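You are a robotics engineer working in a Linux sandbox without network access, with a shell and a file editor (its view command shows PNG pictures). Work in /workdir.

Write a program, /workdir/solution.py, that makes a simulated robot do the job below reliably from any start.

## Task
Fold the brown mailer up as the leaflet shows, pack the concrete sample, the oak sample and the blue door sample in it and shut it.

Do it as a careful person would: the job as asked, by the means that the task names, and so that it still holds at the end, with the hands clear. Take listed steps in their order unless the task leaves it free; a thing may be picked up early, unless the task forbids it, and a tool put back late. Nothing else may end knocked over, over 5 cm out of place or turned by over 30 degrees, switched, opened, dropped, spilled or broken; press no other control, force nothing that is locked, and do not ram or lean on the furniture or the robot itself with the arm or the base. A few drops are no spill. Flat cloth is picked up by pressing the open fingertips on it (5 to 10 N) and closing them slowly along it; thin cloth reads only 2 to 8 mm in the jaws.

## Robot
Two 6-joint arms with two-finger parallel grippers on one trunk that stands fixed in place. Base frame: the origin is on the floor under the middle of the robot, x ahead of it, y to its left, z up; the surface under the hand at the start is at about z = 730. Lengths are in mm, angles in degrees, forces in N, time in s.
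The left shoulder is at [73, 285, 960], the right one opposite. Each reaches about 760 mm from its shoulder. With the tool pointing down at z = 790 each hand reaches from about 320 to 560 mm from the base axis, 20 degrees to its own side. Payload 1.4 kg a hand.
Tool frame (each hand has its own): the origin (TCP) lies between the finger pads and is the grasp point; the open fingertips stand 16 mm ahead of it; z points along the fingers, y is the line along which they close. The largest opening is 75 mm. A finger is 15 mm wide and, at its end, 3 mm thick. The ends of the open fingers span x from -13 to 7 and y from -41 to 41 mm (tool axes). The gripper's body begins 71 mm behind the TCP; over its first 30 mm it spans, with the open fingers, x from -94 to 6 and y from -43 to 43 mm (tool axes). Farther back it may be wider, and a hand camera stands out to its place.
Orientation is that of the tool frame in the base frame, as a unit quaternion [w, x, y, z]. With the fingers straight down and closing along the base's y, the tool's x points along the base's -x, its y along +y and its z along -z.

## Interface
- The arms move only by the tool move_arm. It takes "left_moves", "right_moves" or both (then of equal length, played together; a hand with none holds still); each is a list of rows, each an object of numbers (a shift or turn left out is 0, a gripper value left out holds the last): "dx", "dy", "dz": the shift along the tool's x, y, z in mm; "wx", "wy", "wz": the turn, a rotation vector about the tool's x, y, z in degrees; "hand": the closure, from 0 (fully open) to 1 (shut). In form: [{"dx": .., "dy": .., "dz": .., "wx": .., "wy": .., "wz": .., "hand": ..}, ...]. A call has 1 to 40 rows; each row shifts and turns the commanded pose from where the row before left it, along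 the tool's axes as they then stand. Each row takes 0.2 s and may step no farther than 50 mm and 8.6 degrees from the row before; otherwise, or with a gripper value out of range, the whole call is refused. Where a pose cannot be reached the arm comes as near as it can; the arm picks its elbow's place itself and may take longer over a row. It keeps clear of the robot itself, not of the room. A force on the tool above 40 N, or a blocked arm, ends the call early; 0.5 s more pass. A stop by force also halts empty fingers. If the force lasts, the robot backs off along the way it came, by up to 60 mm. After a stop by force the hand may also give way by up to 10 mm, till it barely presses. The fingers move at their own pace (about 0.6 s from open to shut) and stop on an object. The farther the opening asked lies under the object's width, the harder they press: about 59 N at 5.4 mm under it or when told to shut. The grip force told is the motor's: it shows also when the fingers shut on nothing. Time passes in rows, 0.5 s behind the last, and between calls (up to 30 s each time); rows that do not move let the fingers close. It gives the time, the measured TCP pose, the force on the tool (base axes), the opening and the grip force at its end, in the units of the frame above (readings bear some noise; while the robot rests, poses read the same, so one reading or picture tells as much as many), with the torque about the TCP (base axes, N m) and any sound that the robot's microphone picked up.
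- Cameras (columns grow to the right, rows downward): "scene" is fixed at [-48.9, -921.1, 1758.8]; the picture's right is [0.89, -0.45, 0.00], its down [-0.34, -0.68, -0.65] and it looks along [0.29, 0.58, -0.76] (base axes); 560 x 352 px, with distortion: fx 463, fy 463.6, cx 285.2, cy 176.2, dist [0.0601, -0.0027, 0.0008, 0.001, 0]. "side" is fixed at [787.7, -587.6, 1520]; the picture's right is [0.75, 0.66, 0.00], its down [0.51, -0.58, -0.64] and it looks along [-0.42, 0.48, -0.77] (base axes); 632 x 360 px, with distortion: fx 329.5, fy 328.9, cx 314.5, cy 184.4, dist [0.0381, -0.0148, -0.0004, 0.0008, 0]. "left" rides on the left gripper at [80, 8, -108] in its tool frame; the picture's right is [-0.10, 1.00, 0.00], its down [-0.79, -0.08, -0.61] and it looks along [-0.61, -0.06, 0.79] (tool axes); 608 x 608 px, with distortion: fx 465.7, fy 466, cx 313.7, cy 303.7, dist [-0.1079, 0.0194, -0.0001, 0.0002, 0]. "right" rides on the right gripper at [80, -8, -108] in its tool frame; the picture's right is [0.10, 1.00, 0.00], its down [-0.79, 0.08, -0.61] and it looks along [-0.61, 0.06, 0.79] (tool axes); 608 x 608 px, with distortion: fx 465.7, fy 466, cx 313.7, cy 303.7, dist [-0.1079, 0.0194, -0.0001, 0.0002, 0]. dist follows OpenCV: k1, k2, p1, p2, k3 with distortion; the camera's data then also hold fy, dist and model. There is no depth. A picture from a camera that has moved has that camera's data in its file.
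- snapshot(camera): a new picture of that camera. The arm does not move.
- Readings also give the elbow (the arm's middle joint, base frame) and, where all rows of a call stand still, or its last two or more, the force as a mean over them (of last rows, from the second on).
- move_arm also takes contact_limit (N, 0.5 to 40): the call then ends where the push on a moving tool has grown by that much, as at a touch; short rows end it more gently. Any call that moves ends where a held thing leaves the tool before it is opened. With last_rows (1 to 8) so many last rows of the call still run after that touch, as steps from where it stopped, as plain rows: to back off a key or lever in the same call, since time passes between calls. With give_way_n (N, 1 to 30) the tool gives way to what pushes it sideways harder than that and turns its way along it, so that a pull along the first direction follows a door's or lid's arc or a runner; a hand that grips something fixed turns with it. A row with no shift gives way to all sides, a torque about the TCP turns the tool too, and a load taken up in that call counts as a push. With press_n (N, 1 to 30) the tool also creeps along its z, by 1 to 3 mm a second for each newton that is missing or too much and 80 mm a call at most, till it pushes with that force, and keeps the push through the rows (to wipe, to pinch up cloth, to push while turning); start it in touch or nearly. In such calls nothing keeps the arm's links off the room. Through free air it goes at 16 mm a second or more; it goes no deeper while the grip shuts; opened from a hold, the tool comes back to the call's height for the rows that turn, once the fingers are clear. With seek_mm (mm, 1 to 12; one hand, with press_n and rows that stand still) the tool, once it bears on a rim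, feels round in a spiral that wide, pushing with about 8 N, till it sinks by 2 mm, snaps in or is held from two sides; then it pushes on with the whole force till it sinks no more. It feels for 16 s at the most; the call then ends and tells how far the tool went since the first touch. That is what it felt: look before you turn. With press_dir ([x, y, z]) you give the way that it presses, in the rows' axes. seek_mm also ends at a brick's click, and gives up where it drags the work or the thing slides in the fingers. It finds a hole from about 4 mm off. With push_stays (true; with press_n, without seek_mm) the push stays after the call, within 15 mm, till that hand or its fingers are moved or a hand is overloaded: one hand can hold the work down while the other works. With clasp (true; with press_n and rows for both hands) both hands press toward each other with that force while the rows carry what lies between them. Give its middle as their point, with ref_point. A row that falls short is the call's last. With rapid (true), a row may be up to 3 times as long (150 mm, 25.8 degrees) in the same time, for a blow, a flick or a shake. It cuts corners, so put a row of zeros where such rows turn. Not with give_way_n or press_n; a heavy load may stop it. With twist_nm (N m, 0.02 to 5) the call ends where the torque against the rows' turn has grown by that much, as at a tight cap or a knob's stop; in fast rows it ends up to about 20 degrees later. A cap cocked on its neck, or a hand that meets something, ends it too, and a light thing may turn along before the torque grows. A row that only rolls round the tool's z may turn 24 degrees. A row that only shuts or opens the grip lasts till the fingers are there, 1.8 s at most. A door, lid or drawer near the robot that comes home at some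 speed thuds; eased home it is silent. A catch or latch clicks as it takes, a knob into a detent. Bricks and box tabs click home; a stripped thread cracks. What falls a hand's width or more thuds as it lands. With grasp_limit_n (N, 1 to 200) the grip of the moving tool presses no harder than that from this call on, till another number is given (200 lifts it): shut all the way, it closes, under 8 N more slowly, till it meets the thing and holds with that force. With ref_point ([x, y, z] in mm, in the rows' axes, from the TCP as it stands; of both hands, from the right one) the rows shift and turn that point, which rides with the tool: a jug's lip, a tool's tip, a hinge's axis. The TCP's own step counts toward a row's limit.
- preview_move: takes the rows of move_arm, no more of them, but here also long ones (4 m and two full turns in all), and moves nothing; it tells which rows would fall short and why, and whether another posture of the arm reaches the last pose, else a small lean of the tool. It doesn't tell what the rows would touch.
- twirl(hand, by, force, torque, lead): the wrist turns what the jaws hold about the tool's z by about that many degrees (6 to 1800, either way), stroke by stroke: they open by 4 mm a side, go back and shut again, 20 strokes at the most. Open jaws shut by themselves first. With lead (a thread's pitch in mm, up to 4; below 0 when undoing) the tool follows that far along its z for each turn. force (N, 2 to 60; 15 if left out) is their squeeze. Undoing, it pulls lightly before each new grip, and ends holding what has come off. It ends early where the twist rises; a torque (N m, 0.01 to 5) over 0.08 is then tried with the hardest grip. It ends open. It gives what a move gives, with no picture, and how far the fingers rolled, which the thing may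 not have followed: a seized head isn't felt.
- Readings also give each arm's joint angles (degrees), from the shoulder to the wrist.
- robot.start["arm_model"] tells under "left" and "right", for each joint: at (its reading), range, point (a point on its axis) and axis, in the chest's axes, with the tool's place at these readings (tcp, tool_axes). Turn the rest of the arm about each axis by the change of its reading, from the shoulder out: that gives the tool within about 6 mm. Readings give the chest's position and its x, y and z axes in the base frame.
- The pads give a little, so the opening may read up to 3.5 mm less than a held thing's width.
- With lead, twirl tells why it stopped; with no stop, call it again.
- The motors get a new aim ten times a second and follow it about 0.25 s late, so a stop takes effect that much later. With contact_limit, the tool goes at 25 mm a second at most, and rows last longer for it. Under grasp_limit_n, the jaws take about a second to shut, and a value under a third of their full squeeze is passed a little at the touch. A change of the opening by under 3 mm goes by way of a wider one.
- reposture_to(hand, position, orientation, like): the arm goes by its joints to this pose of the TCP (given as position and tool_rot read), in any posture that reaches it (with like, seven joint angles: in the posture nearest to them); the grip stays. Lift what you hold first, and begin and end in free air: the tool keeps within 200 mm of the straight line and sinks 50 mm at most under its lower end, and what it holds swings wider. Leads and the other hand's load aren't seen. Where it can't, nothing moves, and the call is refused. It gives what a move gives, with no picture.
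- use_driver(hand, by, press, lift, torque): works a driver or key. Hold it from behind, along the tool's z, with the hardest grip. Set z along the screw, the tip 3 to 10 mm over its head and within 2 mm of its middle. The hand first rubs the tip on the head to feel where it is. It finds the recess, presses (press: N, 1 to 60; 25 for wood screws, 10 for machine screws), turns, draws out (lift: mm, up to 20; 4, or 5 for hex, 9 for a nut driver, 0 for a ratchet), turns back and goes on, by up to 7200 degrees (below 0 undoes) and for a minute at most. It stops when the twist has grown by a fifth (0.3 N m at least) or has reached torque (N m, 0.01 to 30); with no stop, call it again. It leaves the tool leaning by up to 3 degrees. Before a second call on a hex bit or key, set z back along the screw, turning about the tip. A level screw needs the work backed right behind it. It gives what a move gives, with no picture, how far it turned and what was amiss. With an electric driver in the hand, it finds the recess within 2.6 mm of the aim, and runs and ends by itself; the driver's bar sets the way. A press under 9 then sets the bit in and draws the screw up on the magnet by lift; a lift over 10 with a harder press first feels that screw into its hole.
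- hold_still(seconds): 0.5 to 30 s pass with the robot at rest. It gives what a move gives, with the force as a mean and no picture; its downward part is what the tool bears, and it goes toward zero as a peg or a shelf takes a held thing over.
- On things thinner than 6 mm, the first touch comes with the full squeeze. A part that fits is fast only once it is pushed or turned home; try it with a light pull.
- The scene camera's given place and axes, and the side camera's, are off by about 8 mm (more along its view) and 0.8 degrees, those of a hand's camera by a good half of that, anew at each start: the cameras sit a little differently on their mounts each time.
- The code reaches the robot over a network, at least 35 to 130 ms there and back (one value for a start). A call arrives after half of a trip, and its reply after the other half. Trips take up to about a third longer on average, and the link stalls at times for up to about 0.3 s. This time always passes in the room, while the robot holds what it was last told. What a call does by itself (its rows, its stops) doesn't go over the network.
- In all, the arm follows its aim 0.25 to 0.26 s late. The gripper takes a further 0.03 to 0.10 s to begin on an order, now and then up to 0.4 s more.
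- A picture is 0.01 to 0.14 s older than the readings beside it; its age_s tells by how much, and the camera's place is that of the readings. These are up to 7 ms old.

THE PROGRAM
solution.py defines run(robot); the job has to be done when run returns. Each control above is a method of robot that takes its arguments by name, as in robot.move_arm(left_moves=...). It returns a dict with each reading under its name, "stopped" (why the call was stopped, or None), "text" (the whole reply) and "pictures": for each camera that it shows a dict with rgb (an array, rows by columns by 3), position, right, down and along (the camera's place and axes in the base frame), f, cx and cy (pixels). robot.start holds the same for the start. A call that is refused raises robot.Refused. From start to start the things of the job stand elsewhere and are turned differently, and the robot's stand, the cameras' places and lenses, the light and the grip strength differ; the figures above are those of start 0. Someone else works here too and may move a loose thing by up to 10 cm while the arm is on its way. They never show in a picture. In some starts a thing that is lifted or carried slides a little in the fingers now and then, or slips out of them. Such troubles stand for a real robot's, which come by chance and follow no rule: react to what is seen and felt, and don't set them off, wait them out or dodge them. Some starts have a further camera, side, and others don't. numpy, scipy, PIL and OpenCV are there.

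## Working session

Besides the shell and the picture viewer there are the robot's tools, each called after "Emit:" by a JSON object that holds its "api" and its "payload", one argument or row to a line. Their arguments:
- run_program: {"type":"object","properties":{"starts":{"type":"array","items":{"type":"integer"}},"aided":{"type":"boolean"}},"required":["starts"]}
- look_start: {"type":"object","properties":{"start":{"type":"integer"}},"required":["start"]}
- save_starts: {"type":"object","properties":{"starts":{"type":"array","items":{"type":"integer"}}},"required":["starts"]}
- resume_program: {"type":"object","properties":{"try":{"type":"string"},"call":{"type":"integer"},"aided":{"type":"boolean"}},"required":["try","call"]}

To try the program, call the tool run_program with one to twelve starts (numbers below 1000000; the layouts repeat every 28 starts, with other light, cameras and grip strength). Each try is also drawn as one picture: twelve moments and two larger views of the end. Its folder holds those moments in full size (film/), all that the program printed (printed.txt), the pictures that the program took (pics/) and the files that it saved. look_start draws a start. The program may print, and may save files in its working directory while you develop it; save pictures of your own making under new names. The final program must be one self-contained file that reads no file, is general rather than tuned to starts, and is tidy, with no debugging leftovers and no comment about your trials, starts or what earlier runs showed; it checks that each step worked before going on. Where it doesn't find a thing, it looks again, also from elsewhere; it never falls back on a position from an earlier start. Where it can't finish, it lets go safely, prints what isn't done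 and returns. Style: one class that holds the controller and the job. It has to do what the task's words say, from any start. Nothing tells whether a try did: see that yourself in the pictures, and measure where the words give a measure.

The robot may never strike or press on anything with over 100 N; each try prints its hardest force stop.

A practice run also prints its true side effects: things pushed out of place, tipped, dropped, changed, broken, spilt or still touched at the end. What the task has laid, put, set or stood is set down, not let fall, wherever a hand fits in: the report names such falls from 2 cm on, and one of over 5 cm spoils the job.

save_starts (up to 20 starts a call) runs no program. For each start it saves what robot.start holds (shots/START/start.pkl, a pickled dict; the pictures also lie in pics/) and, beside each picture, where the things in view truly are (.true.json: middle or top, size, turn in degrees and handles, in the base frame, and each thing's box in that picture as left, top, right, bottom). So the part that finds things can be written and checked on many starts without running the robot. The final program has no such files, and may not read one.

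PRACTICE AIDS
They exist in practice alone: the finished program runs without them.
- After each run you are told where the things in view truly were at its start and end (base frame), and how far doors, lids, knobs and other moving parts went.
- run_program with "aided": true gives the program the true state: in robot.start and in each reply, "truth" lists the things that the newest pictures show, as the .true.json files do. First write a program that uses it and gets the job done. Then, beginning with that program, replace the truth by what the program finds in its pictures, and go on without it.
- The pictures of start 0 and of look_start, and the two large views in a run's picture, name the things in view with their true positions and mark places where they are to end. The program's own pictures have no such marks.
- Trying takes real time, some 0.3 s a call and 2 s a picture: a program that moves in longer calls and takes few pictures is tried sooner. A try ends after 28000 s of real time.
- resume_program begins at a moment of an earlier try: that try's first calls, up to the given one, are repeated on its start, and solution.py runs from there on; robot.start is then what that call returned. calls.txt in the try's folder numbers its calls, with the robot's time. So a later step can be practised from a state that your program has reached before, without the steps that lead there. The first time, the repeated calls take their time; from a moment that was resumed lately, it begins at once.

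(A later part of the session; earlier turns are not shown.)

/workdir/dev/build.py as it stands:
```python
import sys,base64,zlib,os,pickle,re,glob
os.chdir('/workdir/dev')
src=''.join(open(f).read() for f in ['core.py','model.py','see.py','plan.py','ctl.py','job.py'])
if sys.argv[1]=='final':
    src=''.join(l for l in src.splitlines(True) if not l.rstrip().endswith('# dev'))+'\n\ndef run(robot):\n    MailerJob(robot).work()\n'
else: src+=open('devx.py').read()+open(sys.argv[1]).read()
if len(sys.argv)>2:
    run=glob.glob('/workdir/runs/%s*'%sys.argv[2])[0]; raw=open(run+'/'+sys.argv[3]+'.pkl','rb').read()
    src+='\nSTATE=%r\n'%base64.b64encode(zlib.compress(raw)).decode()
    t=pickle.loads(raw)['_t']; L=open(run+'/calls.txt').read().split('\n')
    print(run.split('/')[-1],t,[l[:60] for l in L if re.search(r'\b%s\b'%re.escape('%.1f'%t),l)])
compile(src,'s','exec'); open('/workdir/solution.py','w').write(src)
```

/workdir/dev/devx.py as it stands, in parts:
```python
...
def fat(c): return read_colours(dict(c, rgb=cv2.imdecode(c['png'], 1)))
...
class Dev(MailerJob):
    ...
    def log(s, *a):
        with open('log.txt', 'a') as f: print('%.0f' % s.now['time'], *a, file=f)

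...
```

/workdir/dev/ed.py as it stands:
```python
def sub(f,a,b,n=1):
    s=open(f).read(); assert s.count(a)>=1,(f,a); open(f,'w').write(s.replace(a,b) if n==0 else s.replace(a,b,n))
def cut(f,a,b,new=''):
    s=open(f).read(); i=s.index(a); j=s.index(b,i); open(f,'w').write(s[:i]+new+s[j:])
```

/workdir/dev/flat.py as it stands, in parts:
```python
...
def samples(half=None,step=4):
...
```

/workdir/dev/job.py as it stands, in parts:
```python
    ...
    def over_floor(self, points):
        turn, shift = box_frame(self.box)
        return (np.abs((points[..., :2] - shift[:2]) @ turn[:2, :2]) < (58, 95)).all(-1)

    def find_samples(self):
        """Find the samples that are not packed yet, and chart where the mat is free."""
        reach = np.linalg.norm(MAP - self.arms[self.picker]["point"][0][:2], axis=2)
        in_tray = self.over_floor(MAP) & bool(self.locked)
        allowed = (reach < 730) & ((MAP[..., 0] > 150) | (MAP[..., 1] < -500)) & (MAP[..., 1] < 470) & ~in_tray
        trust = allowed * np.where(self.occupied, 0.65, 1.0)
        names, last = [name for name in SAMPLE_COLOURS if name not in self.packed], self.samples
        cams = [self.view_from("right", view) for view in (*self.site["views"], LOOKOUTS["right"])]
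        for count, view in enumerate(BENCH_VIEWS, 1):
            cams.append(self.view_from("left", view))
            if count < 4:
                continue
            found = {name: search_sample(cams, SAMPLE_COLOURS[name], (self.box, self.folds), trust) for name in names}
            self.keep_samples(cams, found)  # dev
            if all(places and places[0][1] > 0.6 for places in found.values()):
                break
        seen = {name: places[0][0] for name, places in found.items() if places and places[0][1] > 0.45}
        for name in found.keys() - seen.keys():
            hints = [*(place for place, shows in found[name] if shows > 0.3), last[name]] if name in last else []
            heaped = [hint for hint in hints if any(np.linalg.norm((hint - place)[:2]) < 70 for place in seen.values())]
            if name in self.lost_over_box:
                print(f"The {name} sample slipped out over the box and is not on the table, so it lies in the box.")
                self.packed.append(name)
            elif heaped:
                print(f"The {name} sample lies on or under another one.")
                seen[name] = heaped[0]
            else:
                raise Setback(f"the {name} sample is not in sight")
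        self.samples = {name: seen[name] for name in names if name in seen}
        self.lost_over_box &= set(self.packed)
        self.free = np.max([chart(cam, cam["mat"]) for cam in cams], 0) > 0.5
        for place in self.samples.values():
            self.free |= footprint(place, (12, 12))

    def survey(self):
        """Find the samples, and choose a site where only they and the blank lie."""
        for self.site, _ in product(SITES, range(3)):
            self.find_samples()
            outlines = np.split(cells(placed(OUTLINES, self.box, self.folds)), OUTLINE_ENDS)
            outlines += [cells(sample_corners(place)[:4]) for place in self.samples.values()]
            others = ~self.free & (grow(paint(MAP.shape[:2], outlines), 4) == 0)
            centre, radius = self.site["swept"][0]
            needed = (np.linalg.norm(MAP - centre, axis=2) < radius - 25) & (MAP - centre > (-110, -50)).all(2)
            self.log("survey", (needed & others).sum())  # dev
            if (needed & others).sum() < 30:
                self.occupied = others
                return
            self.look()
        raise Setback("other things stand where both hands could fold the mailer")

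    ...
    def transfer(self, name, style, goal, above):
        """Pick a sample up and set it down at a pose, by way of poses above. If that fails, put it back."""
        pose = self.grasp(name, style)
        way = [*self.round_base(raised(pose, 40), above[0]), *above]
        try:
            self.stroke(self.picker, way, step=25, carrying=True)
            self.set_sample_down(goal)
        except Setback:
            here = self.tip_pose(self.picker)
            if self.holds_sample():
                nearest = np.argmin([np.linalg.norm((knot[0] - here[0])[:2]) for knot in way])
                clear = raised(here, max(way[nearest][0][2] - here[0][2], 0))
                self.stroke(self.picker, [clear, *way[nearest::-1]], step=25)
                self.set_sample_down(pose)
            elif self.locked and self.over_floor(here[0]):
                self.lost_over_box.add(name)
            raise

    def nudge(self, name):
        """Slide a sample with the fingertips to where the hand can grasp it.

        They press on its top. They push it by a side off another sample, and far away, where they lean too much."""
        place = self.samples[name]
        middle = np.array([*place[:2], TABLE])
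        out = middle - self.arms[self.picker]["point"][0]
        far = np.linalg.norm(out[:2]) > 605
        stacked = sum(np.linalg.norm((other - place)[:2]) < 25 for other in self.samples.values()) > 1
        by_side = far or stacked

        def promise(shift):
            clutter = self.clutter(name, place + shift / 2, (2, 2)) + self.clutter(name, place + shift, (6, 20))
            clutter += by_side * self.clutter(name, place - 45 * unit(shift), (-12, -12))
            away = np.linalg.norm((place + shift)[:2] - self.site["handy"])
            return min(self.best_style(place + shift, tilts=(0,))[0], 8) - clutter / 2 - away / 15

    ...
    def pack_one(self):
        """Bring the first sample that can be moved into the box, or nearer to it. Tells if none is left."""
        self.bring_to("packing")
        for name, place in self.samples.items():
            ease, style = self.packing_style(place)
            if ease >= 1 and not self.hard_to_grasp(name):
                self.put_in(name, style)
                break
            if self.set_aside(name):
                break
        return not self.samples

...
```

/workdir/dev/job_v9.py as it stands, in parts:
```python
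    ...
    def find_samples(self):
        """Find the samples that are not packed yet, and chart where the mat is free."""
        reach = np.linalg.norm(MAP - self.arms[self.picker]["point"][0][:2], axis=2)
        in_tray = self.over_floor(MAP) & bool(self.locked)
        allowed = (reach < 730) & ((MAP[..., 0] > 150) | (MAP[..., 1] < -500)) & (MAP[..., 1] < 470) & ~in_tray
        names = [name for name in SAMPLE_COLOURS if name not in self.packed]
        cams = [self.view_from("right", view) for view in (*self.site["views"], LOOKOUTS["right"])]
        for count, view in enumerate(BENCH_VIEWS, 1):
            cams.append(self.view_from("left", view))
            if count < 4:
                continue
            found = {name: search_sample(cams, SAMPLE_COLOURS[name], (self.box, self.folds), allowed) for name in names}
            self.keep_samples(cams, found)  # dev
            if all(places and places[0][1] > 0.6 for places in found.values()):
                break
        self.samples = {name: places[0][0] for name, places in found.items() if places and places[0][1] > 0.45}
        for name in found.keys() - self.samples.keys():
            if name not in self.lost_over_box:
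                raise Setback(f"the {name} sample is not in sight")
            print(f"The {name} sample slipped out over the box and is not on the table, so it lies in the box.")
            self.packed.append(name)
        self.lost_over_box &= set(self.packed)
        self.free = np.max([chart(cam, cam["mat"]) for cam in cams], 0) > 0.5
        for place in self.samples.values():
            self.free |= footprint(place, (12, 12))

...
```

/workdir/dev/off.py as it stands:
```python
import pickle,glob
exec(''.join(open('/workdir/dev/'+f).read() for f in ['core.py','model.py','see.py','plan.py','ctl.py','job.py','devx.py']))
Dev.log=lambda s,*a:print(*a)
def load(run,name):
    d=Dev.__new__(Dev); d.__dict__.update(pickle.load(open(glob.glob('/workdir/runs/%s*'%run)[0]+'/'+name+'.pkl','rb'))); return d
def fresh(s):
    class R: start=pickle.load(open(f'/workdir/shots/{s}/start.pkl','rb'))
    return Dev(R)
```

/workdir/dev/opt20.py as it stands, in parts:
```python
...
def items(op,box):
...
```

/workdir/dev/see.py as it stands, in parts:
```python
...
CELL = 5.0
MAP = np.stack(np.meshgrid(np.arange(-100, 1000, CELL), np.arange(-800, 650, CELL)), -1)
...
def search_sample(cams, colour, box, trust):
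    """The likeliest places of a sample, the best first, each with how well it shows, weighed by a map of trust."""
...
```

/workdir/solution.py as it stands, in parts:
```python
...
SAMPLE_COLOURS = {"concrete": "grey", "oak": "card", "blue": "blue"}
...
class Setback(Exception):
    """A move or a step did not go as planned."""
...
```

```bash
cd /workdir/runs; awk '/MARK left/{f=1} f' 090_start144/log.txt | grep -v -E "watch_from|view_from" | head -60 | cut -c1-200; cd ../dev; grep -n "MAP" *.py | grep -E "^(core|model|see|plan|ctl|job)\.py" | cut -c1-170
```

```text
769 MARK left {'Li': 97, 'Lt': 82, 'Lo': 90, 'Lfe': 90, 'Lbe': 90, 'Ro': 90, 'Rt': 85, 'Ri': 94, 'Rbe': 90, 'Rfe': 90, 'back': 86, 'Rw': 0, 'front': 86, 'Lw': 0, 'lid': -6, 'tuck': 12}
769 STEP move the mailer
771    carry>fly r(-66 -56 115) e(1 0 1) F(1 -0 1) w49  
773    carry r(-64 -29 45) e(0 -1 1) F(0 -1 1) w49  
774    carry r(-64 -29 45) e(0 -1 1) F(-1 -0 2) w2 box(-0 -0 -0) front=87 
777    carry r(-116 78 45) e(-0 0 1) F(-1 -2 0) w2 box(-53 107 -0)  
779    carry r(-65 -28 44) e(-1 -0 -0) F(-1 0 -0) w49 box(-2 1 0)  
780    carry>lift_off r(-66 -55 108) e(1 -1 -1) F(1 1 -1) w49  
784 LOOK 25 [386.3 -38.6  -0.3] off [-3.3 -0.4  0.3] n [1.7] back=86+2 front=87+1 tuck=12+5
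798 SAMPLES | concrete 0,-1/1 0.85 0.34 0.33 0.31 0.12 | oak -0,-2/0 0.73 0.38 0.36 0.28 0.20 | blue 0,-1/0 0.74 0.31
805    grasp>close_look>fly l(-70 261 86) e(2 -1 1) F(-0 0 1) w69  
805 close concrete [354. 214. 165.] 0,-1/1 0.74
806    put_in>grasp l(-31 252 29) e(-0 0 -1) F(-2 -1 1) w69  
807    put_in>grasp l(-31 252 6) e(-0 0 -0) F(0 -0 1) w69  
809    put_in>grasp l(-31 252 5) e(-0 0 -1) F(-1 -1 2) w47  
811    pack_one>put_in l(-13 377 46) e(-1 1 0) F(-1 -1 -1) w47  
812    pack_one>put_in l(-13 377 45) e(-1 0 -1) F(1 -0 -1) w58  
814      
815    pack>despite_trouble l(-13 377 45) e(-1 0 -1) F(1 -1 -2) w58  
816    pack>despite_trouble l(-12 377 146) e(-0 1 -0) F(-1 -1 -2) w58  
820 LOOK 26 [385.7 -38.9  -0.4] off [-2.7 -0.1  0.4] n [1.3] back=86+2 front=87+1 tuck=12+5
834 SAMPLES | concrete 6,-4/-1 0.64 0.51 0.51 0.33 0.10 | oak 0,-2/2 0.76 0.35 0.30 0.29 0.20 | blue -0,-4/3 0.32
838 SAMPLES | concrete 5,-6/-1 0.70 0.70 0.70 0.32 0.13 | oak 0,-2/2 0.76 0.30 0.28 0.26 0.21 | blue 0,-3/0 0.35
843 SAMPLES | concrete 5,-6/-1 0.70 0.70 0.70 0.32 0.13 | oak -0,-2/0 0.75 0.30 0.28 0.26 0.21 | blue 0,-3/0 0.35
843 nudge concrete [376. 337. 162.] [  22.9 -107.6    0. ] [np.float64(55.30014592393436), np.float64(51.38220150273274)]
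850    drag>press_on>fly l(-11 366 78) e(-1 -2 0) F(-1 1 1) w0  
852    nudge>drag>press_on l(-16 366 26) e(-5 -2 8) F(1 0 30) w0  
853 STOP stopped in row 3 (left hand): the force on the tool passed its limit at 40 N (the readings are from after the stop); the commanded pose is now the measured one
854    set_aside>nudge>drag l(-23 351 28) e(-1 -0 0) F(1 0 -1) w0  
856    pack>despite_trouble l(-22 347 29) e(-0 -4 1) F(0 -0 3) w52  
857    pack>despite_trouble l(-23 351 127) e(-1 -1 -1) F(1 1 -0) w52  
860 LOOK 27 [385.5 -39.2  -0.4] off [-2.5  0.2  0.4] n [1.4] back=86+2 front=87+1 tuck=12+5
875 SAMPLES | concrete 6,6/4 0.71 0.59 0.59 0.32 0.31 | oak -0,-2/0 0.73 0.45 0.28 0.22 0.21 | blue -8,-10/1 0.30 0.26
879 SAMPLES | concrete 5,3/10 0.60 0.59 0.32 0.31 0.28 | oak -0,-2/0 0.77 0.35 0.30 0.21 0.21 | blue -5,-7/-2 0.40 0.25
884 SAMPLES | concrete 5,3/10 0.60 0.59 0.32 0.31 0.28 | oak 0,-2/0 0.79 0.36 0.30 0.21 0.21 | blue -5,-7/-2 0.40 0.25
884 nudge concrete [363. 349. -24.] [  11.5 -109.4    0. ] [np.float64(56.886602497283896), np.float64(55.150301290234125)]
890    drag>press_on>fly l(-24 379 78) e(-0 -1 -0) F(0 0 0) w0  
892    nudge>drag>press_on l(-29 379 25) e(-5 -2 7) F(2 0 30) w0  
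895    set_aside>nudge>drag l(-11 264 16) e(-0 -1 -2) F(3 -0 7) w0  
897    nudge>drag>lift_off l(-10 264 68) e(1 -0 -0) F(1 0 -1) w0  
900 LOOK 28 [385.6 -39.1  -0.3] off [-2.6  0.1  0.3] n [1.4] back=86+2 front=87+1 tuck=12+5
915 SAMPLES | concrete 0,-2/-1 0.85 0.85 0.36 0.34 0.14 | oak -0,-1/0 0.70 0.31 0.30 0.27 0.20 | blue 0,-1/1 0.70 0.31
920    grasp>close_look>fly l(-47 315 85) e(-1 1 -1) F(-0 -1 1) w69  
920 close concrete [370.5 246.5 136.5] 2,-2/0 0.79
922    transfer>grasp l(-15 283 30) e(-1 -1 0) F(-3 1 1) w69  
923    transfer>grasp l(-15 283 6) e(-0 -1 0) F(0 0 1) w69  
924    transfer>grasp l(-15 283 6) e(-0 -0 -0) F(-1 -0 0) w48  
930    put_in>transfer l(2 -36 120) e(-1 1 -1) F(-3 4 -2) w47  
931    transfer>set_sample_down l(-0 -36 21) e(-3 1 0) F(1 0 -1) w47  
932    transfer>set_sample_down l(1 -36 12) e(-2 1 3) F(0 -0 8) w47  
934    transfer>set_sample_down l(2 -37 10) e(-1 0 1) F(-1 2 -0) w52  
935    put_in>put_in l(3 -36 116) e(-0 1 -3) F(-1 -0 -1) w52  
935 inside con[  0. -34.  11.]/-1/0 oak[168. 233.   8.]/-12/0 blu[ 20. 422.   8.]/44/0
939 LOOK 29 [385.8 -38.3  -0.2] off [-2.8 -0.7  0.2] n [1.4] back=86+2 front=87+1 tuck=12+5
943    grasp>close_look>fly l(125 240 89) e(-1 -0 3) F(0 0 1) w69  
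943 close oak [552.5 191.  168. ] 2,-3/0 0.83
944    transfer>grasp l(168 230 31) e(-1 1 1) F(-3 1 -0) w69  
945    transfer>grasp l(170 230 7) e(1 0 1) F(-0 -1 1) w69  
947    transfer>grasp l(169 229 7) e(1 -0 1) F(2 0 1) w47  
952    put_in>transfer l(1 34 121) e(-2 -1 -0) F(-0 3 -0) w47  
ctl.py:28:        self.free = self.occupied = np.zeros(MAP.shape[:2], bool)
ctl.py:371:        bias = -9.0 * (np.linalg.norm(MAP - (400, -150), axis=2) > 400)
job.py:404:        reach = np.linalg.norm(MAP - self.arms[self.picker]["point"][0][:2], axis=2)
job.py:405:        in_tray = self.over_floor(MAP) & bool(self.locked)
job.py:406:        allowed = (reach < 730) & ((MAP[..., 0] > 150) | (MAP[..., 1] < -500)) & (MAP[..., 1] < 470) & ~in_tray
job.py:442:            others = ~self.free & (grow(paint(MAP.shape[:2], outlines), 4) == 0)
job.py:444:            needed = (np.linalg.norm(MAP - centre, axis=2) < radius - 25) & (MAP - centre > (-110, -50)).all(2)
plan.py:112:    return paint(MAP.shape[:2], [cells(sample_corners(place, grown)[:4])]) > 0
see.py:42:MAP = np.stack(np.meshgrid(np.arange(-100, 1000, CELL), np.arange(-800, 650, CELL)), -1)
see.py:46:    return (np.asarray(points)[..., :2] - MAP[0, 0]) / CELL
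see.py:51:    pixels = project(cam, np.dstack([MAP, np.full(MAP.shape[:2], z)])).astype(np.float32)
see.py:71:        found.append((score.max(), *MAP.reshape(-1, 2)[score.argmax()], heading))
see.py:136:    near = -0.25 * (np.linalg.norm(MAP - pose[:2], axis=2) / 100) ** 2
see.py:272:        place, shows = fit_sample(cams, colour, box, [*MAP[row, column], headings[np.argmax(scores, 0)[row, column]]])
see.py:274:        best[np.linalg.norm(MAP - MAP[row, column], axis=2) < 50] = 0
```

```bash
cd /workdir/dev; cat > c.py <<'EOF'
exec(open('off.py').read())
d=pickle.load(open(sorted(glob.glob('/workdir/runs/090_start216/samples*.pkl'))[-1],'rb'))
cams=[fat(c) for c in d['cams']]
im=np.hstack([cv2.resize(c['rgb'],(450,450)) for c in cams[:3]])
cv2.imwrite('/tmp/a.png',im[...,::-1])
EOF
python c.py
```

```text
(no output)
```

View /tmp/a.png

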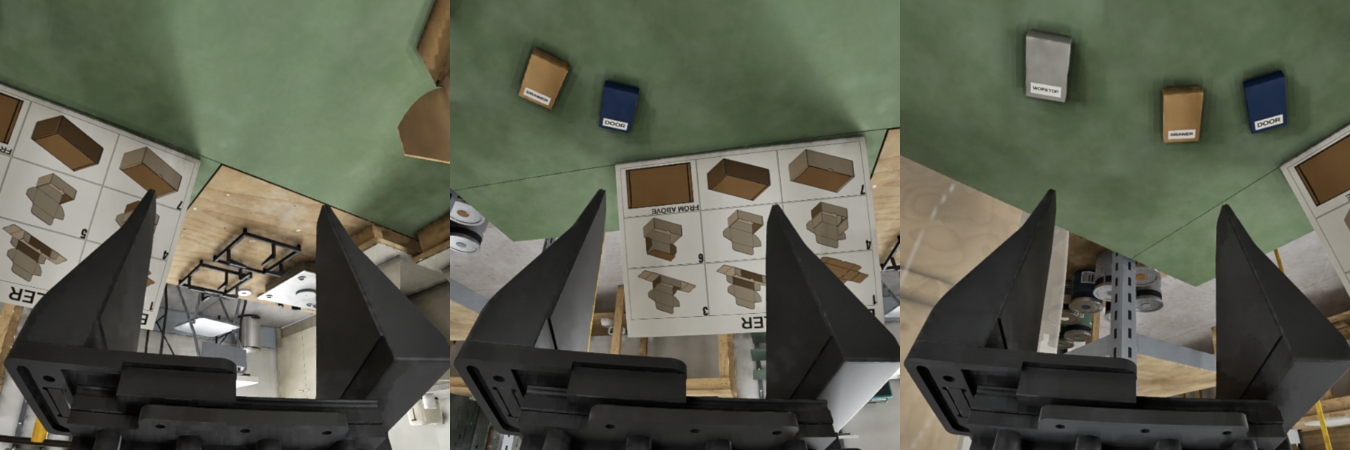

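```bash
cd /workdir/dev; cat > c.py <<'EOF'
from ed import *
sub('see.py','np.arange(-100, 1000, CELL), np.arange(-800, 650, CELL)','np.arange(-240, 1000, CELL), np.arange(-880, 650, CELL)')
sub('job.py','''        trust = allowed * np.where(self.occupied, 0.65, 1.0)
        names, last = [name for name in SAMPLE_COLOURS if name not in self.packed], self.samples
''','''        names, last = [name for name in SAMPLE_COLOURS if name not in self.packed], self.samples
        trust = dict.fromkeys(names, allowed * np.where(self.occupied, 0.65, 1.0))
        for name, place in last.items():
            trust[name] = trust[name] * np.where(np.linalg.norm(MAP - place[:2], axis=2) > 180, 0.65, 1.0)
''')
sub('job.py','''            found = {name: search_sample(cams, SAMPLE_COLOURS[name], (self.box, self.folds), trust) for name in names}
''','''            found = {name: search_sample(cams, SAMPLE_COLOURS[name], (self.box, self.folds), trust[name])
                     for name in names}
''')
sub('job.py','''        seen = {name: places[0][0] for name, places in found.items() if places and places[0][1] > 0.45}
        for name in found.keys() - seen.keys():
            hints = [*(place for place, shows in found[name] if shows > 0.3), last[name]] if name in last else []
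            heaped = [hint for hint in hints if any(np.linalg.norm((hint - place)[:2]) < 70 for place in seen.values())]
            if name in self.lost_over_box:
                print(f"The {name} sample slipped out over the box and is not on the table, so it lies in the box.")
                self.packed.append(name)
            elif heaped:
                print(f"The {name} sample lies on or under another one.")
                seen[name] = heaped[0]
            else:
                raise Setback(f"the {name} sample is not in sight")
        self.samples = {name: seen[name] for name in names if name in seen}
        self.lost_over_box &= set(self.packed)
''','''        self.settle_samples(found)
''')
sub('job.py','''    def survey(self):''','''    def settle_samples(self, found):
        """Decide where each sample lies. One that hardly shows may lie in the box, or on or under another."""
        places = {}
        for name, hits in found.items():
            hints = [place for place, shows in hits if shows > 0.3] + [self.samples.get(name)]
            others = [found[other][0] for other in found if other != name and found[other]]
            heaped = [hint for hint in hints for place, shows in others
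                      if name in self.samples and shows > 0.3 and np.linalg.norm((hint - place)[:2]) < 70]
            if hits and hits[0][1] > 0.45:
                places[name] = hits[0][0]
            elif name in self.lost_over_box:
                print(f"The {name} sample slipped out over the box and is not on the table, so it lies in the box.")
                self.packed.append(name)
            elif heaped:
                print(f"The {name} sample lies on or under another one.")
                places[name] = heaped[0]
            else:
                raise Setback(f"the {name} sample is not in sight")
        self.samples = places
        self.lost_over_box &= set(self.packed)

    def survey(self):''')
sub('job.py','''        names, last = [name for name in SAMPLE_COLOURS if name not in self.packed], self.samples
''','''        names = [name for name in SAMPLE_COLOURS if name not in self.packed]
''')
sub('job.py','for name, place in last.items():','for name, place in self.samples.items():')
sub('job.py','''            elif self.locked and self.over_floor(here[0]):
                self.lost_over_box.add(name)
            raise
''','''                raise
            self.samples[name] = np.r_[here[0][:2], self.samples[name][2]]
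            if self.locked and self.over_floor(here[0]):
                self.lost_over_box.add(name)
            raise
''')
sub('job.py','[:2]) < 25 for other in self.samples.values()) > 1','[:2]) < 40 for other in self.samples.values()) > 1')
EOF
python c.py; python build.py final; awk 'length>120' /workdir/solution.py; sed -n '/def find_samples/,/def survey/p;/def transfer/,/def nudge/p' job.py
```

```text
    def find_samples(self):
        """Find the samples that are not packed yet, and chart where the mat is free."""
        reach = np.linalg.norm(MAP - self.arms[self.picker]["point"][0][:2], axis=2)
        in_tray = self.over_floor(MAP) & bool(self.locked)
        allowed = (reach < 730) & ((MAP[..., 0] > 150) | (MAP[..., 1] < -500)) & (MAP[..., 1] < 470) & ~in_tray
        names = [name for name in SAMPLE_COLOURS if name not in self.packed]
        trust = dict.fromkeys(names, allowed * np.where(self.occupied, 0.65, 1.0))
        for name, place in self.samples.items():
            trust[name] = trust[name] * np.where(np.linalg.norm(MAP - place[:2], axis=2) > 180, 0.65, 1.0)
        cams = [self.view_from("right", view) for view in (*self.site["views"], LOOKOUTS["right"])]
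        for count, view in enumerate(BENCH_VIEWS, 1):
            cams.append(self.view_from("left", view))
            if count < 4:
                continue
            found = {name: search_sample(cams, SAMPLE_COLOURS[name], (self.box, self.folds), trust[name])
                     for name in names}
            self.keep_samples(cams, found)  # dev
            if all(places and places[0][1] > 0.6 for places in found.values()):
                break
        self.settle_samples(found)
        self.free = np.max([chart(cam, cam["mat"]) for cam in cams], 0) > 0.5
        for place in self.samples.values():
            self.free |= footprint(place, (12, 12))

    def settle_samples(self, found):
        """Decide where each sample lies. One that hardly shows may lie in the box, or on or under another."""
        places = {}
        for name, hits in found.items():
            hints = [place for place, shows in hits if shows > 0.3] + [self.samples.get(name)]
            others = [found[other][0] for other in found if other != name and found[other]]
            heaped = [hint for hint in hints for place, shows in others
                      if name in self.samples and shows > 0.3 and np.linalg.norm((hint - place)[:2]) < 70]
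            if hits and hits[0][1] > 0.45:
                places[name] = hits[0][0]
            elif name in self.lost_over_box:
                print(f"The {name} sample slipped out over the box and is not on the table, so it lies in the box.")
                self.packed.append(name)
            elif heaped:
                print(f"The {name} sample lies on or under another one.")
                places[name] = heaped[0]
            else:
                raise Setback(f"the {name} sample is not in sight")
        self.samples = places
        self.lost_over_box &= set(self.packed)

    def survey(self):
    def transfer(self, name, style, goal, above):
        """Pick a sample up and set it down at a pose, by way of poses above. If that fails, put it back."""
        pose = self.grasp(name, style)
        way = [*self.round_base(raised(pose, 40), above[0]), *above]
        try:
            self.stroke(self.picker, way, step=25, carrying=True)
            self.set_sample_down(goal)
        except Setback:
            here = self.tip_pose(self.picker)
            if self.holds_sample():
                nearest = np.argmin([np.linalg.norm((knot[0] - here[0])[:2]) for knot in way])
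                clear = raised(here, max(way[nearest][0][2] - here[0][2], 0))
                self.stroke(self.picker, [clear, *way[nearest::-1]], step=25)
                self.set_sample_down(pose)
                raise
            self.samples[name] = np.r_[here[0][:2], self.samples[name][2]]
            if self.locked and self.over_floor(here[0]):
                self.lost_over_box.add(name)
            raise

    def nudge(self, name):
```

```bash
cd /workdir/runs; python - <<'EOF'
import glob,re
for f in sorted(glob.glob('0[6-9][0-9]_*/log.txt')):
    for l in open(f):
        m=re.search(r'box\((-?\d+) (-?\d+) (-?\d+)\)',l)
        if m and ('fly' in l or 'watch_from' in l) and (int(m[1])**2+int(m[2])**2)**.5>25 and int(l.split()[0])>30: print(f[:14],l.strip()[:130])
EOF
```

```text
062_start1/log 256    look>park>watch_from r(230 -89 329) e(1 1 -2) F(0 -1 -1) w75 box(38 -20 29)
062_start11/lo 110    look>park>watch_from r(23 -191 326) e(-0 -0 -1) F(-0 -1 1) w75 box(41 8 5)
062_start11/lo 150    look>park>watch_from r(223 -96 328) e(-0 -1 0) F(0 2 1) w75 box(28 -17 30)
062_start9/log 146    look>park>watch_from l(-208 144 326) e(2 -2 1) F(0 -1 -2) w75 box(62 -33 -10)
063_start0/log 164    look>park>watch_from r(-52 -162 336) e(1 -3 -1) F(-1 0 -2) w74 box(-28 -30 12)
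063_start23/lo 180    look>park>watch_from r(150 -167 324) e(2 1 -1) F(-1 1 -0) w75 box(36 -2 -1)
063_start26/lo 389    look>park>watch_from l(-197 -147 333) e(1 1 0) F(0 1 1) w75 box(-4 -34 -16)
063_start26/lo 407    look>park>watch_from r(243 -43 326) e(-2 2 2) F(0 -0 -1) w75 box(9 -39 2)
063_start26/lo 426    look>park>watch_from l(-197 -149 332) e(1 -1 -1) F(-0 -0 -0) w75 box(-1 -26 -10)
063_start26/lo 444    look>park>watch_from l(-197 -147 333) e(1 2 1) F(-1 1 0) w75 box(-3 -27 -7)
063_start26/lo 1111    look>park>watch_from r(-174 -172 327) e(2 -2 2) F(1 -0 -1) w75 box(-156 -176 39) Ri=65 Rbe=87 Rfe=88 back=66 Lbe=88
063_start4/log 164    look>park>watch_from r(228 -95 329) e(0 0 0) F(-1 1 -0) w74 box(-10 -48 9) Lw=1
063_start4/log 408    carry>fly r(-67 -52 114) e(-0 4 1) F(-1 0 1) w49 box(107 -53 5) tilt4 front=85 back=131 lid=18 tuck=32
063_start5/log 174    look>park>watch_from r(231 -98 326) e(3 3 0) F(-0 1 1) w75 box(21 -41 21)
063_start5/log 838    look>park>watch_from r(-164 -177 331) e(2 2 6) F(1 0 -1) w75 box(-144 -141 20) Lfe=88 Rt=36 Ri=69 Rbe=88 Rfe=88 back=68
063_start7/log 123    look>park>watch_from r(-77 -138 319) e(-1 -1 -0) F(-2 0 -2) w75 box(43 -14 10)
063_start7/log 151    look>park>watch_from r(160 -164 319) e(-1 1 -0) F(-0 -0 -2) w75 box(122 60 48)
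063_start7/log 171    look>park>watch_from l(-163 213 327) e(1 0 -1) F(0 0 -2) w75 box(115 -3 0)
063_start7/log 191    look>park>watch_from r(10 -184 318) e(-1 0 -1) F(0 0 0) w75 box(79 2 4)
063_start7/log 209    look>park>watch_from r(-2 -182 317) e(0 -1 -2) F(1 1 0) w75 box(48 2 5)
063_start7/log 253    look>park>watch_from r(220 -93 317) e(-1 -0 -2) F(-0 1 -0) w75 box(83 60 45) back=0 lid=0
063_start7/log 273    look>park>watch_from r(106 -183 318) e(-0 -0 -1) F(1 1 2) w74 box(61 22 7)
067_start29/lo 183    look>park>watch_from r(192 -135 333) e(0 -1 -1) F(-1 -1 -1) w75 box(-16 -34 9)
067_start30/lo 176    look>park>watch_from r(219 -86 327) e(-1 -0 -0) F(-0 1 0) w75 box(10 -23 10)
067_start31/lo 207    look>park>watch_from r(198 -120 326) e(-2 -1 -1) F(1 -0 -2) w74 box(-16 -31 8)
067_start34/lo 173    look>park>watch_from r(228 -81 330) e(0 -1 -1) F(-1 1 -1) w75 box(5 -35 10)
067_start35/lo 135    look>park>watch_from r(-66 -138 322) e(0 -1 1) F(-1 -1 -0) w75 box(-24 8 -2) tilt1
067_start35/lo 168    look>park>watch_from r(174 -136 322) e(0 1 0) F(0 1 -1) w75 box(34 -20 23) lid=0
067_start36/lo 177    look>park>watch_from r(224 -87 326) e(0 -3 -1) F(0 1 0) w75 box(10 -23 14)
067_start37/lo 209    look>park>watch_from r(73 -191 334) e(1 -0 0) F(-0 0 0) w75 box(33 -28 6)
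067_start37/lo 258    look>park>watch_from r(228 -85 334) e(0 0 0) F(1 -1 0) w75 box(-6 -38 11)
068_start28/lo 354    look>park>watch_from l(-57 271 335) e(0 -0 -0) F(1 -0 0) w75 box(-19 -24 4)
068_start32/lo 164    look>park>watch_from r(178 -131 331) e(1 2 0) F(2 1 1) w74 box(6 -29 8)
068_start32/lo 186    look>park>watch_from r(227 -84 329) e(1 1 -2) F(-0 -1 -2) w75 box(11 -44 14)
068_start40/lo 212    look>park>watch_from r(206 -113 327) e(2 -2 1) F(1 2 2) w75 box(5 -28 1)
068_start40/lo 1123    look>park>watch_from l(-121 183 324) e(-1 2 -3) F(2 -1 1) w75 box(-33 6 17) lid=2
068_start48/lo 67    prepare>take_sights>watch_from l(-296 -132 106) e(-1 -1 1) F(-1 0 0) w75 box(21 -18 -4)
068_start48/lo 109    prepare>take_sights>watch_from l(-300 -127 133) e(0 -0 0) F(-1 -2 -0) w75 box(21 -18 -4)
068_start52/lo 180    look>park>watch_from r(225 -89 329) e(-0 -1 -0) F(-1 0 -0) w75 box(24 -51 24)
068_start52/lo 201    look>park>watch_from r(224 -87 327) e(-1 0 -2) F(-0 -1 -2) w75 box(-3 -31 10)
068_start55/lo 209    look>park>watch_from r(229 -79 330) e(1 2 -3) F(-1 -0 -2) w75 box(12 -26 15)
068_start65/lo 159    look>park>watch_from r(70 -184 334) e(1 2 1) F(-1 1 -1) w75 box(45 -35 6)
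068_start65/lo 207    look>park>watch_from r(219 -90 334) e(1 1 1) F(-0 0 -2) w75 box(16 -45 14)
068_start67/lo 161    look>park>watch_from r(210 -118 330) e(-1 -1 -0) F(-2 -1 -2) w75 box(-4 -32 6) Ro=-1
068_start67/lo 182    look>park>watch_from r(231 -82 329) e(2 2 -1) F(-1 2 0) w75 box(-1 -26 6)
069_start42/lo 153    look>park>watch_from r(218 -91 330) e(-1 -0 -1) F(-1 0 -0) w75 box(26 -31 18) Lw=1
069_start43/lo 130    look>park>watch_from r(209 -93 323) e(0 -0 -1) F(-0 0 -2) w75 box(32 -6 22)
069_start44/lo 165    look>park>watch_from r(115 -180 331) e(1 -0 -1) F(-0 2 -1) w75 box(44 -13 -2)
069_start45/lo 163    look>park>watch_from l(-199 -159 328) e(-1 -0 -1) F(0 1 1) w75 box(18 30 6)
069_start46/lo 173    look>park>watch_from r(204 -118 328) e(1 1 -0) F(-1 -0 1) w75 box(12 -34 19)
069_start47/lo 158    look>park>watch_from r(189 -128 327) e(1 0 -2) F(-1 -1 -1) w75 box(22 -17 12)
069_start51/lo 878    look>park>watch_from r(-185 -144 324) e(2 -2 -1) F(0 0 1) w75 box(-174 -134 31) Rt=33 Rbe=87 Ri=78 Rfe=88 back=69 front=84 
069_start53/lo 145    look>park>watch_from r(162 -163 329) e(0 -0 -1) F(1 1 1) w75 box(47 -17 6)
069_start56/lo 231    look>park>watch_from r(225 -79 340) e(2 2 0) F(0 0 -1) w75 box(8 -30 4)
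069_start78/lo 168    look>park>watch_from r(220 -83 327) e(2 1 -1) F(-0 1 2) w75 box(14 -23 14)
071_start40/lo 209    look>park>watch_from r(194 -125 326) e(1 -2 -0) F(0 -0 0) w75 box(22 -18 19) Lw=1
071_start44/lo 192    look>park>watch_from r(114 -180 331) e(0 -0 -0) F(1 -0 0) w75 box(34 -11 -1)
071_start44/lo 217    look>park>watch_from r(224 -83 331) e(0 1 -1) F(-0 -1 -1) w75 box(21 -22 23)
071_start44/lo 824    look>park>watch_from r(-158 -173 330) e(0 -0 -1) F(-0 -1 -0) w74 box(-142 -147 30) Rt=34 Ri=77 Rfe=88 Rbe=87 back=69  heard
071_start52/lo 177    look>park>watch_from r(226 -89 329) e(0 -2 -0) F(0 2 2) w75 box(25 -39 27) Lw=1
071_start57/lo 215    look>park>watch_from r(228 -77 333) e(0 1 -0) F(0 0 -0) w75 box(13 -26 27)
071_start59/lo 204    look>park>watch_from r(222 -87 326) e(1 -2 -0) F(0 0 -1) w75 box(30 -14 27)
071_start60/lo 193    look>park>watch_from r(226 -85 330) e(2 1 -0) F(-1 0 -1) w75 box(4 -40 7)
072_start44/lo 733    roll_side>grip_ear>fly l(14 101 118) e(0 1 2) F(3 -2 -0) w52 box(-26 114 -97) Lfe=0 front=0 Rfe=0 Rbe=0 back=0 Lt=0 Li=0 Lb
072_start44/lo 760    roll_side>slip_under>fly r(-0 -275 46) e(-0 1 0) F(2 -3 -0) w0 box(127 128 -115) tuck=0
072_start44/lo 846    carry>fly r(-67 -56 114) e(0 -0 1) F(3 0 -1) w48 box(75 118 -104)
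072_start44/lo 870    carry>fly r(-67 -56 113) e(0 -0 -1) F(2 1 -0) w49 box(53 87 -101)
072_start44/lo 896    carry>fly r(-67 -57 113) e(0 -1 -1) F(-0 -0 1) w49 box(38 88 -101)
072_start44/lo 934    drag>press_on>fly l(40 158 65) e(0 -2 0) F(0 0 1) w0 box(42 69 -102)
072_start44/lo 948    look>park>watch_from r(-164 -151 331) e(1 -1 -0) F(1 -1 -0) w75 box(32 78 -103)
072_start44/lo 968    drag>press_on>fly l(39 240 66) e(-1 -0 1) F(-2 2 -0) w0 box(57 54 -106)
072_start44/lo 980    look>park>watch_from r(-147 -173 329) e(1 0 -1) F(-1 0 -2) w75 box(8 64 -100)
072_start44/lo 993    drag>press_on>fly l(38 241 66) e(-2 1 1) F(-2 1 1) w0 box(50 62 -106)
072_start44/lo 1005    look>park>watch_from r(-146 -174 330) e(1 -1 -1) F(0 -0 0) w75 box(2 73 -100)
072_start44/lo 1017    drag>press_on>fly l(41 220 66) e(1 0 1) F(1 -2 -0) w0 box(52 59 -108)
072_start44/lo 1029    look>park>watch_from r(-147 -174 330) e(0 -1 -1) F(-0 -0 2) w74 box(-3 68 -101)
072_start44/lo 1043    drag>press_on>fly l(39 159 66) e(-1 -1 1) F(2 -1 -1) w0 box(53 53 -109)
072_start44/lo 1056    look>park>watch_from r(-168 -145 331) e(1 -1 0) F(0 0 -0) w74 box(47 56 -109)
072_start44/lo 1073    drag>press_on>fly l(20 240 66) e(-0 -0 1) F(-1 1 1) w0 box(41 75 -107)
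072_start44/lo 1085    look>park>watch_from r(-147 -173 330) e(0 -1 -0) F(-0 -0 -0) w75 box(22 76 -105)
072_start44/lo 1096    drag>press_on>fly l(39 238 67) e(-1 -2 2) F(-1 2 1) w0 box(54 68 -110)
072_start44/lo 1108    look>park>watch_from r(-147 -173 330) e(0 0 -1) F(0 0 -0) w75 box(17 76 -106)
072_start44/lo 1118    drag>press_on>fly l(39 240 66) e(-1 -0 1) F(-4 2 -0) w0 box(46 80 -109)
072_start44/lo 1130    look>park>watch_from r(-145 -174 331) e(2 -1 0) F(1 -1 2) w75 box(16 88 -105)
072_start44/lo 1141    drag>press_on>fly l(40 239 67) e(0 -1 2) F(1 -2 -0) w0 box(51 82 -110)
072_start44/lo 1153    look>park>watch_from r(-147 -174 331) e(-0 -1 -0) F(-1 -1 -1) w75 box(15 89 -105)
072_start44/lo 1164    drag>press_on>fly l(38 240 66) e(-2 0 1) F(-3 1 1) w0 box(48 70 -109)
072_start44/lo 1176    look>park>watch_from r(-147 -173 330) e(0 -0 -0) F(-1 -0 -1) w75 box(19 67 -106)
072_start44/lo 1187    drag>press_on>fly l(39 241 66) e(-1 1 1) F(-3 2 1) w0 box(50 73 -112)
072_start44/lo 1199    look>park>watch_from r(-146 -174 330) e(1 -1 -1) F(0 -0 -1) w75 box(7 84 -107)
072_start44/lo 1210    drag>press_on>fly l(40 240 67) e(-0 0 2) F(-4 2 0) w0 box(47 69 -109)
072_start44/lo 1223    look>park>watch_from r(-145 -173 330) e(2 -1 -1) F(1 0 1) w75 box(14 69 -104)
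073_start44/lo 160    look>park>watch_from r(114 -179 331) e(1 1 0) F(1 -0 2) w75 box(45 -14 -1)
073_start44/lo 205    look>park>watch_from r(224 -83 330) e(-0 1 -1) F(-0 -0 -1) w75 box(13 -24 20)
073_start63/lo 155    look>park>watch_from r(103 -181 318) e(-0 -2 -3) F(0 0 -1) w75 box(46 -16 32)
073_start63/lo 182    look>park>watch_from r(186 -131 318) e(-1 -2 -2) F(-0 -0 -1) w75 box(44 10 29)
073_start71/lo 164    look>park>watch_from r(208 -87 323) e(0 -0 -1) F(1 1 1) w75 box(25 -3 0)
073_start71/lo 851    look>park>watch_from r(-157 -144 321) e(2 -1 -2) F(-0 -0 -1) w75 box(-92 -154 22) tilt43 Ro=48 Rt=40 Lo=1 Ri=66 back=68 Rbe
073_start71/lo 865    carry>fly r(-67 -56 114) e(0 -0 0) F(-2 1 0) w49 box(-50 13 29) tilt70 back=72 Li=11
073_start71/lo 888    carry>fly r(-268 68 581) e(0 -0 0) F(-0 0 -1) w49 box(-75 34 -1) tilt81
073_start71/lo 905    carry>fly r(-65 -59 113) e(2 -3 0) F(1 -0 1) w49 box(-68 79 -1) tilt81 Ro=53 Rt=39 Ri=65
073_start71/lo 946    carry>fly r(-68 -55 113) e(-0 1 -1) F(-0 -0 0) w49 box(-60 67 0) tilt81 Ro=54
073_start71/lo 969    carry>fly r(-59 -44 122) e(8 12 9) F(-4 -0 10) w49 box(-67 -45 18) tilt91 front=92 Lo=-2 back=92 Rbe=88
073_start71/lo 988    carry>fly r(-68 -58 113) e(-0 -2 -0) F(-1 -0 1) w49 box(-69 62 10) tilt82 front=89 Ro=29 back=83 lid=-2
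073_start73/lo 159    look>park>watch_from l(-199 -160 326) e(-0 1 -1) F(1 1 1) w74 box(19 28 6)
073_start93/lo 219    look>park>watch_from r(229 -83 334) e(0 1 -0) F(-1 -0 -2) w75 box(14 -32 20)
073_start93/lo 813    look>park>watch_from r(-154 -176 329) e(0 -0 -2) F(-0 0 -1) w75 box(-67 -168 22) tilt71 Rfe=88 Ro=48 Rt=38 Ri=69 Lt=0 Li=13
073_start93/lo 823    carry>fly r(-67 -55 116) e(0 1 2) F(-1 -0 1) w49 box(21 -22 89) tilt71 Rbe=87 back=72
073_start93/lo 843    carry>fly r(-57 -56 120) e(10 0 6) F(-1 1 8) w49 box(-64 90 1) tilt87 back=88 Rw=3
073_start93/lo 870    carry>fly r(-55 -57 126) e(13 -1 12) F(-1 -1 25) w49 box(-72 23 0) tilt80 front=92 back=81 lid=-1
073_start93/lo 902    carry>fly r(-50 -67 121) e(17 -11 7) F(3 -3 9) w49 box(-64 41 -0) tilt90 Rfe=89 Ro=86 Rbe=89 back=91 lid=-1
073_start93/lo 925    carry>fly r(-57 -58 127) e(10 -2 13) F(0 -2 22) w49 box(-71 33 0) tilt81 front=92 back=82 lid=-1
073_start93/lo 945    carry>fly r(-51 -65 119) e(16 -9 5) F(-0 -5 13) w49 box(-61 52 0) tilt90 front=87 Ro=77 Rt=37 back=91
073_start93/lo 972    carry>fly r(-66 -57 114) e(1 -1 0) F(2 -2 1) w49 box(-48 70 1) tilt83 Ro=53
073_start93/lo 996    carry>fly r(-58 -63 121) e(10 -7 7) F(-4 -5 12) w49 box(-51 66 1) tilt90 Ro=40 back=90
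073_start93/lo 1021    carry>fly r(-61 -44 124) e(7 12 10) F(-4 1 9) w49 box(-78 -28 28) tilt92 front=92 Ro=37 Lo=-1 back=92
076_start117/l 243    look>park>watch_from r(231 -84 327) e(0 1 -2) F(-1 -0 -1) w75 box(8 -29 14)
076_start121/l 139    look>park>watch_from r(70 -186 332) e(1 1 -1) F(-0 -1 -1) w75 box(46 -33 6)
076_start121/l 180    look>park>watch_from r(208 -109 330) e(0 -0 -2) F(1 -0 -1) w75 box(6 -34 -1)
078_start123/l 166    look>park>watch_from l(-181 210 322) e(-1 1 -1) F(0 1 -2) w75 box(26 4 5)
078_start123/l 194    look>park>watch_from r(206 -118 329) e(2 1 -1) F(-1 -0 -2) w74 box(12 -26 11)
078_start125/l 172    look>park>watch_from r(218 -90 333) e(-0 -0 1) F(0 2 1) w75 box(8 -28 -0)
078_start126/l 147    look>park>watch_from r(220 -90 329) e(1 0 -1) F(-0 0 -1) w75 box(31 -14 25)
078_start127/l 108    look>park>watch_from r(208 -94 322) e(-0 0 -1) F(-1 1 -0) w75 box(33 -6 20)
078_start128/l 138    look>park>watch_from l(-230 81 328) e(0 1 0) F(0 1 0) w75 box(41 -12 -3)
078_start129/l 141    look>park>watch_from l(-199 -161 323) e(1 1 -2) F(1 -0 -0) w75 box(27 26 11)
078_start129/l 162    look>park>watch_from r(224 -79 333) e(-1 2 -0) F(0 1 1) w75 box(20 -31 8)
078_start130/l 178    look>park>watch_from r(221 -81 331) e(0 1 1) F(-0 0 -0) w75 box(16 -25 8)
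078_start131/l 144    look>park>watch_from r(188 -126 329) e(-1 1 -2) F(-1 1 -1) w75 box(5 -33 3) Ro=-1
078_start131/l 165    look>park>watch_from r(223 -74 331) e(0 2 -0) F(-1 -1 -1) w75 box(2 -29 4)
078_start134/l 211    look>park>watch_from r(221 -81 325) e(2 3 -2) F(0 0 2) w75 box(11 -23 10)
080_start137/l 121    look>park>watch_from r(163 -165 330) e(2 0 1) F(-0 0 1) w74 box(42 -14 8)
082_start137/l 122    look>park>watch_from r(163 -164 331) e(2 0 1) F(0 0 1) w74 box(43 -15 8)
082_start137/l 161    look>park>watch_from r(228 -87 329) e(-2 1 -1) F(-1 0 -0) w75 box(-1 -25 8)
082_start149/l 173    look>park>watch_from r(70 -187 335) e(-0 0 2) F(2 1 1) w75 box(47 -35 6)
082_start149/l 214    look>park>watch_from r(211 -100 332) e(-1 2 -1) F(0 0 -1) w75 box(22 -26 22)
082_start153/l 196    look>park>watch_from r(227 -83 330) e(-1 -0 -1) F(-1 1 -1) w75 box(5 -29 10)
082_start154/l 130    look>park>watch_from r(220 -89 331) e(0 0 0) F(-0 -2 -2) w75 box(24 -23 18) Lw=1
082_start155/l 134    look>park>watch_from r(208 -89 324) e(-0 -0 -1) F(0 1 1) w75 box(25 -10 3)
082_start156/l 223    look>park>watch_from r(115 -178 331) e(-0 0 -1) F(1 -1 -2) w75 box(43 -15 -1)
082_start157/l 138    look>park>watch_from l(-202 -160 326) e(-2 0 -1) F(0 -0 -0) w75 box(27 32 8)
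082_start158/l 128    look>park>watch_from r(34 -184 330) e(0 0 -0) F(1 1 -0) w75 box(23 -14 3)
082_start158/l 153    look>park>watch_from r(196 -119 330) e(0 1 -0) F(0 -0 -1) w75 box(1 -40 -1) Ro=-1
083_start48/lo 45    prepare>take_sights>watch_from l(-294 -132 106) e(-0 -1 0) F(-0 -2 -1) w75 box(21 -18 -4)
083_start48/lo 73    prepare>take_sights>watch_from l(-300 -128 133) e(-0 -1 1) F(-1 0 1) w75 box(22 -18 -4)
083_start76/lo 47    prepare>take_sights>watch_from l(-299 -140 105) e(-1 -1 0) F(0 -0 2) w75 box(19 -30 -5)
083_start76/lo 76    prepare>take_sights>watch_from l(-305 -136 134) e(-1 -0 1) F(-0 1 1) w75 box(19 -30 -5)
084_start48/lo 236    look>park>watch_from r(173 1 331) e(-1 2 1) F(-1 0 1) w75 box(79 23 17)
084_start76/lo 244    look>park>watch_from r(179 3 333) e(0 2 0) F(-1 1 -0) w75 box(68 24 21)
085_start20/lo 295    look>park>watch_from r(174 2 333) e(-1 1 1) F(-1 1 0) w75 box(53 26 22)
085_start48/lo 235    look>park>watch_from r(173 -0 331) e(-1 0 0) F(-1 1 0) w75 box(64 24 19)
085_start76/lo 243    look>park>watch_from r(179 3 332) e(-0 1 0) F(-1 -0 1) w75 box(65 24 21)
086_start104/l 296    look>park>watch_from r(175 2 333) e(0 2 -0) F(-0 0 1) w75 box(52 28 25)
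086_start132/l 237    look>park>watch_from r(178 2 332) e(-0 1 -0) F(-1 1 0) w75 box(49 27 24)
086_start160/l 296    look>park>watch_from r(177 1 330) e(0 0 -2) F(0 -0 -1) w75 box(53 25 22)
086_start162/l 172    look>park>watch_from r(219 -83 329) e(-1 0 -1) F(-1 -1 -1) w75 box(10 -26 1)
086_start188/l 247    look>park>watch_from r(174 3 332) e(-1 3 2) F(-1 0 1) w75 box(98 23 15)
087_start104/l 292    look>park>watch_from r(176 1 330) e(0 1 -2) F(-2 1 2) w75 box(55 25 22)
087_start132/l 236    look>park>watch_from r(178 1 332) e(-0 1 -0) F(-1 1 2) w75 box(50 29 24)
087_start149/l 138    look>park>watch_from r(69 -187 332) e(-2 -1 -0) F(-1 1 -2) w75 box(54 -36 6)
087_start149/l 179    look>park>watch_from r(211 -101 332) e(-0 1 -0) F(-0 0 -2) w75 box(25 -23 25)
087_start151/l 202    look>park>watch_from r(194 -128 330) e(-1 2 0) F(-0 1 1) w75 box(26 -6 21)
087_start152/l 198    look>park>watch_from r(197 -121 325) e(2 1 0) F(-1 -1 -1) w75 box(16 -20 15)
087_start188/l 245    look>park>watch_from r(175 2 332) e(-1 2 1) F(-1 0 2) w74 box(97 22 15)
087_start20/lo 300    look>park>watch_from r(174 2 333) e(-0 1 1) F(-0 1 1) w75 box(49 29 23)
088_start104/l 241    look>park>watch_from r(177 3 332) e(1 2 1) F(-1 1 1) w75 box(54 26 23)
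088_start104/l 1149    find_samples>view_from>watch_from r(-46 -334 330) e(1 0 1) F(1 0 2) w75 box(-65 -121 0) lid=-2 Lw=1
088_start104/l 1186    grasp>close_look>fly r(-109 -54 98) e(5 -8 3) F(-1 0 7) w70 box(-75 -80 -14) back=85 Rt=83 lid=73 tuck=-21 Lw=-3
088_start104/l 1192    look>park>watch_from r(-14 -255 334) e(-1 -0 1) F(0 0 -0) w75 box(-67 -84 -14) lid=34 tuck=-3 Lw=-1
088_start151/l 161    look>park>watch_from l(-179 210 322) e(1 1 -1) F(-0 -1 -0) w75 box(30 3 8)
088_start151/l 185    look>park>watch_from r(196 -132 329) e(2 -1 -2) F(-1 -0 -1) w75 box(21 -16 16)
088_start160/l 241    look>park>watch_from r(176 2 333) e(-1 2 0) F(-1 1 1) w75 box(56 27 23)
088_start188/l 242    look>park>watch_from r(174 3 332) e(-1 3 1) F(-1 1 0) w74 box(88 23 16)
088_start188/l 260    look>park>watch_from l(-218 -227 329) e(2 1 1) F(-0 0 -1) w75 box(32 9 6)
088_start48/lo 231    look>park>watch_from r(174 -0 330) e(-1 0 -1) F(-1 1 1) w75 box(67 24 20)
089_start104/l 294    look>park>watch_from r(174 2 330) e(-1 1 -1) F(-1 0 0) w75 box(54 27 22)
089_start140/l 171    look>park>watch_from l(-59 269 332) e(2 -0 -2) F(-0 0 -1) w75 box(-20 -27 4)
089_start140/l 194    look>park>watch_from r(100 -165 336) e(-2 -0 -2) F(-1 -1 -1) w75 box(19 -34 32)
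089_start140/l 247    look>park>watch_from r(222 -79 337) e(-0 1 -1) F(0 0 -1) w74 box(19 -21 19)
089_start144/l 162    look>park>watch_from r(206 -106 330) e(1 1 -1) F(-0 0 -1) w75 box(-2 -29 1)
090_start104/l 293    look>park>watch_from r(176 2 329) e(0 1 -2) F(-1 1 2) w74 box(51 28 22)
090_start140/l 144    look>park>watch_from l(-57 271 334) e(1 1 -1) F(1 -0 -0) w75 box(-18 -22 3)
090_start140/l 167    look>park>watch_from r(102 -168 338) e(-1 -1 1) F(-0 1 -0) w75 box(11 -36 30)
090_start144/l 151    look>park>watch_from r(145 -146 331) e(-1 1 0) F(-1 -1 -2) w74 box(6 -31 13) Lw=1
090_start144/l 174    look>park>watch_from r(224 -83 330) e(-0 2 -0) F(-0 -0 -1) w75 box(5 -29 12)
090_start164/l 156    look>park>watch_from r(220 -99 329) e(0 0 -0) F(-0 1 -1) w75 box(6 -31 -3)
090_start216/l 234    look>park>watch_from r(172 1 333) e(-2 1 0) F(-1 0 1) w75 box(49 30 26)
```

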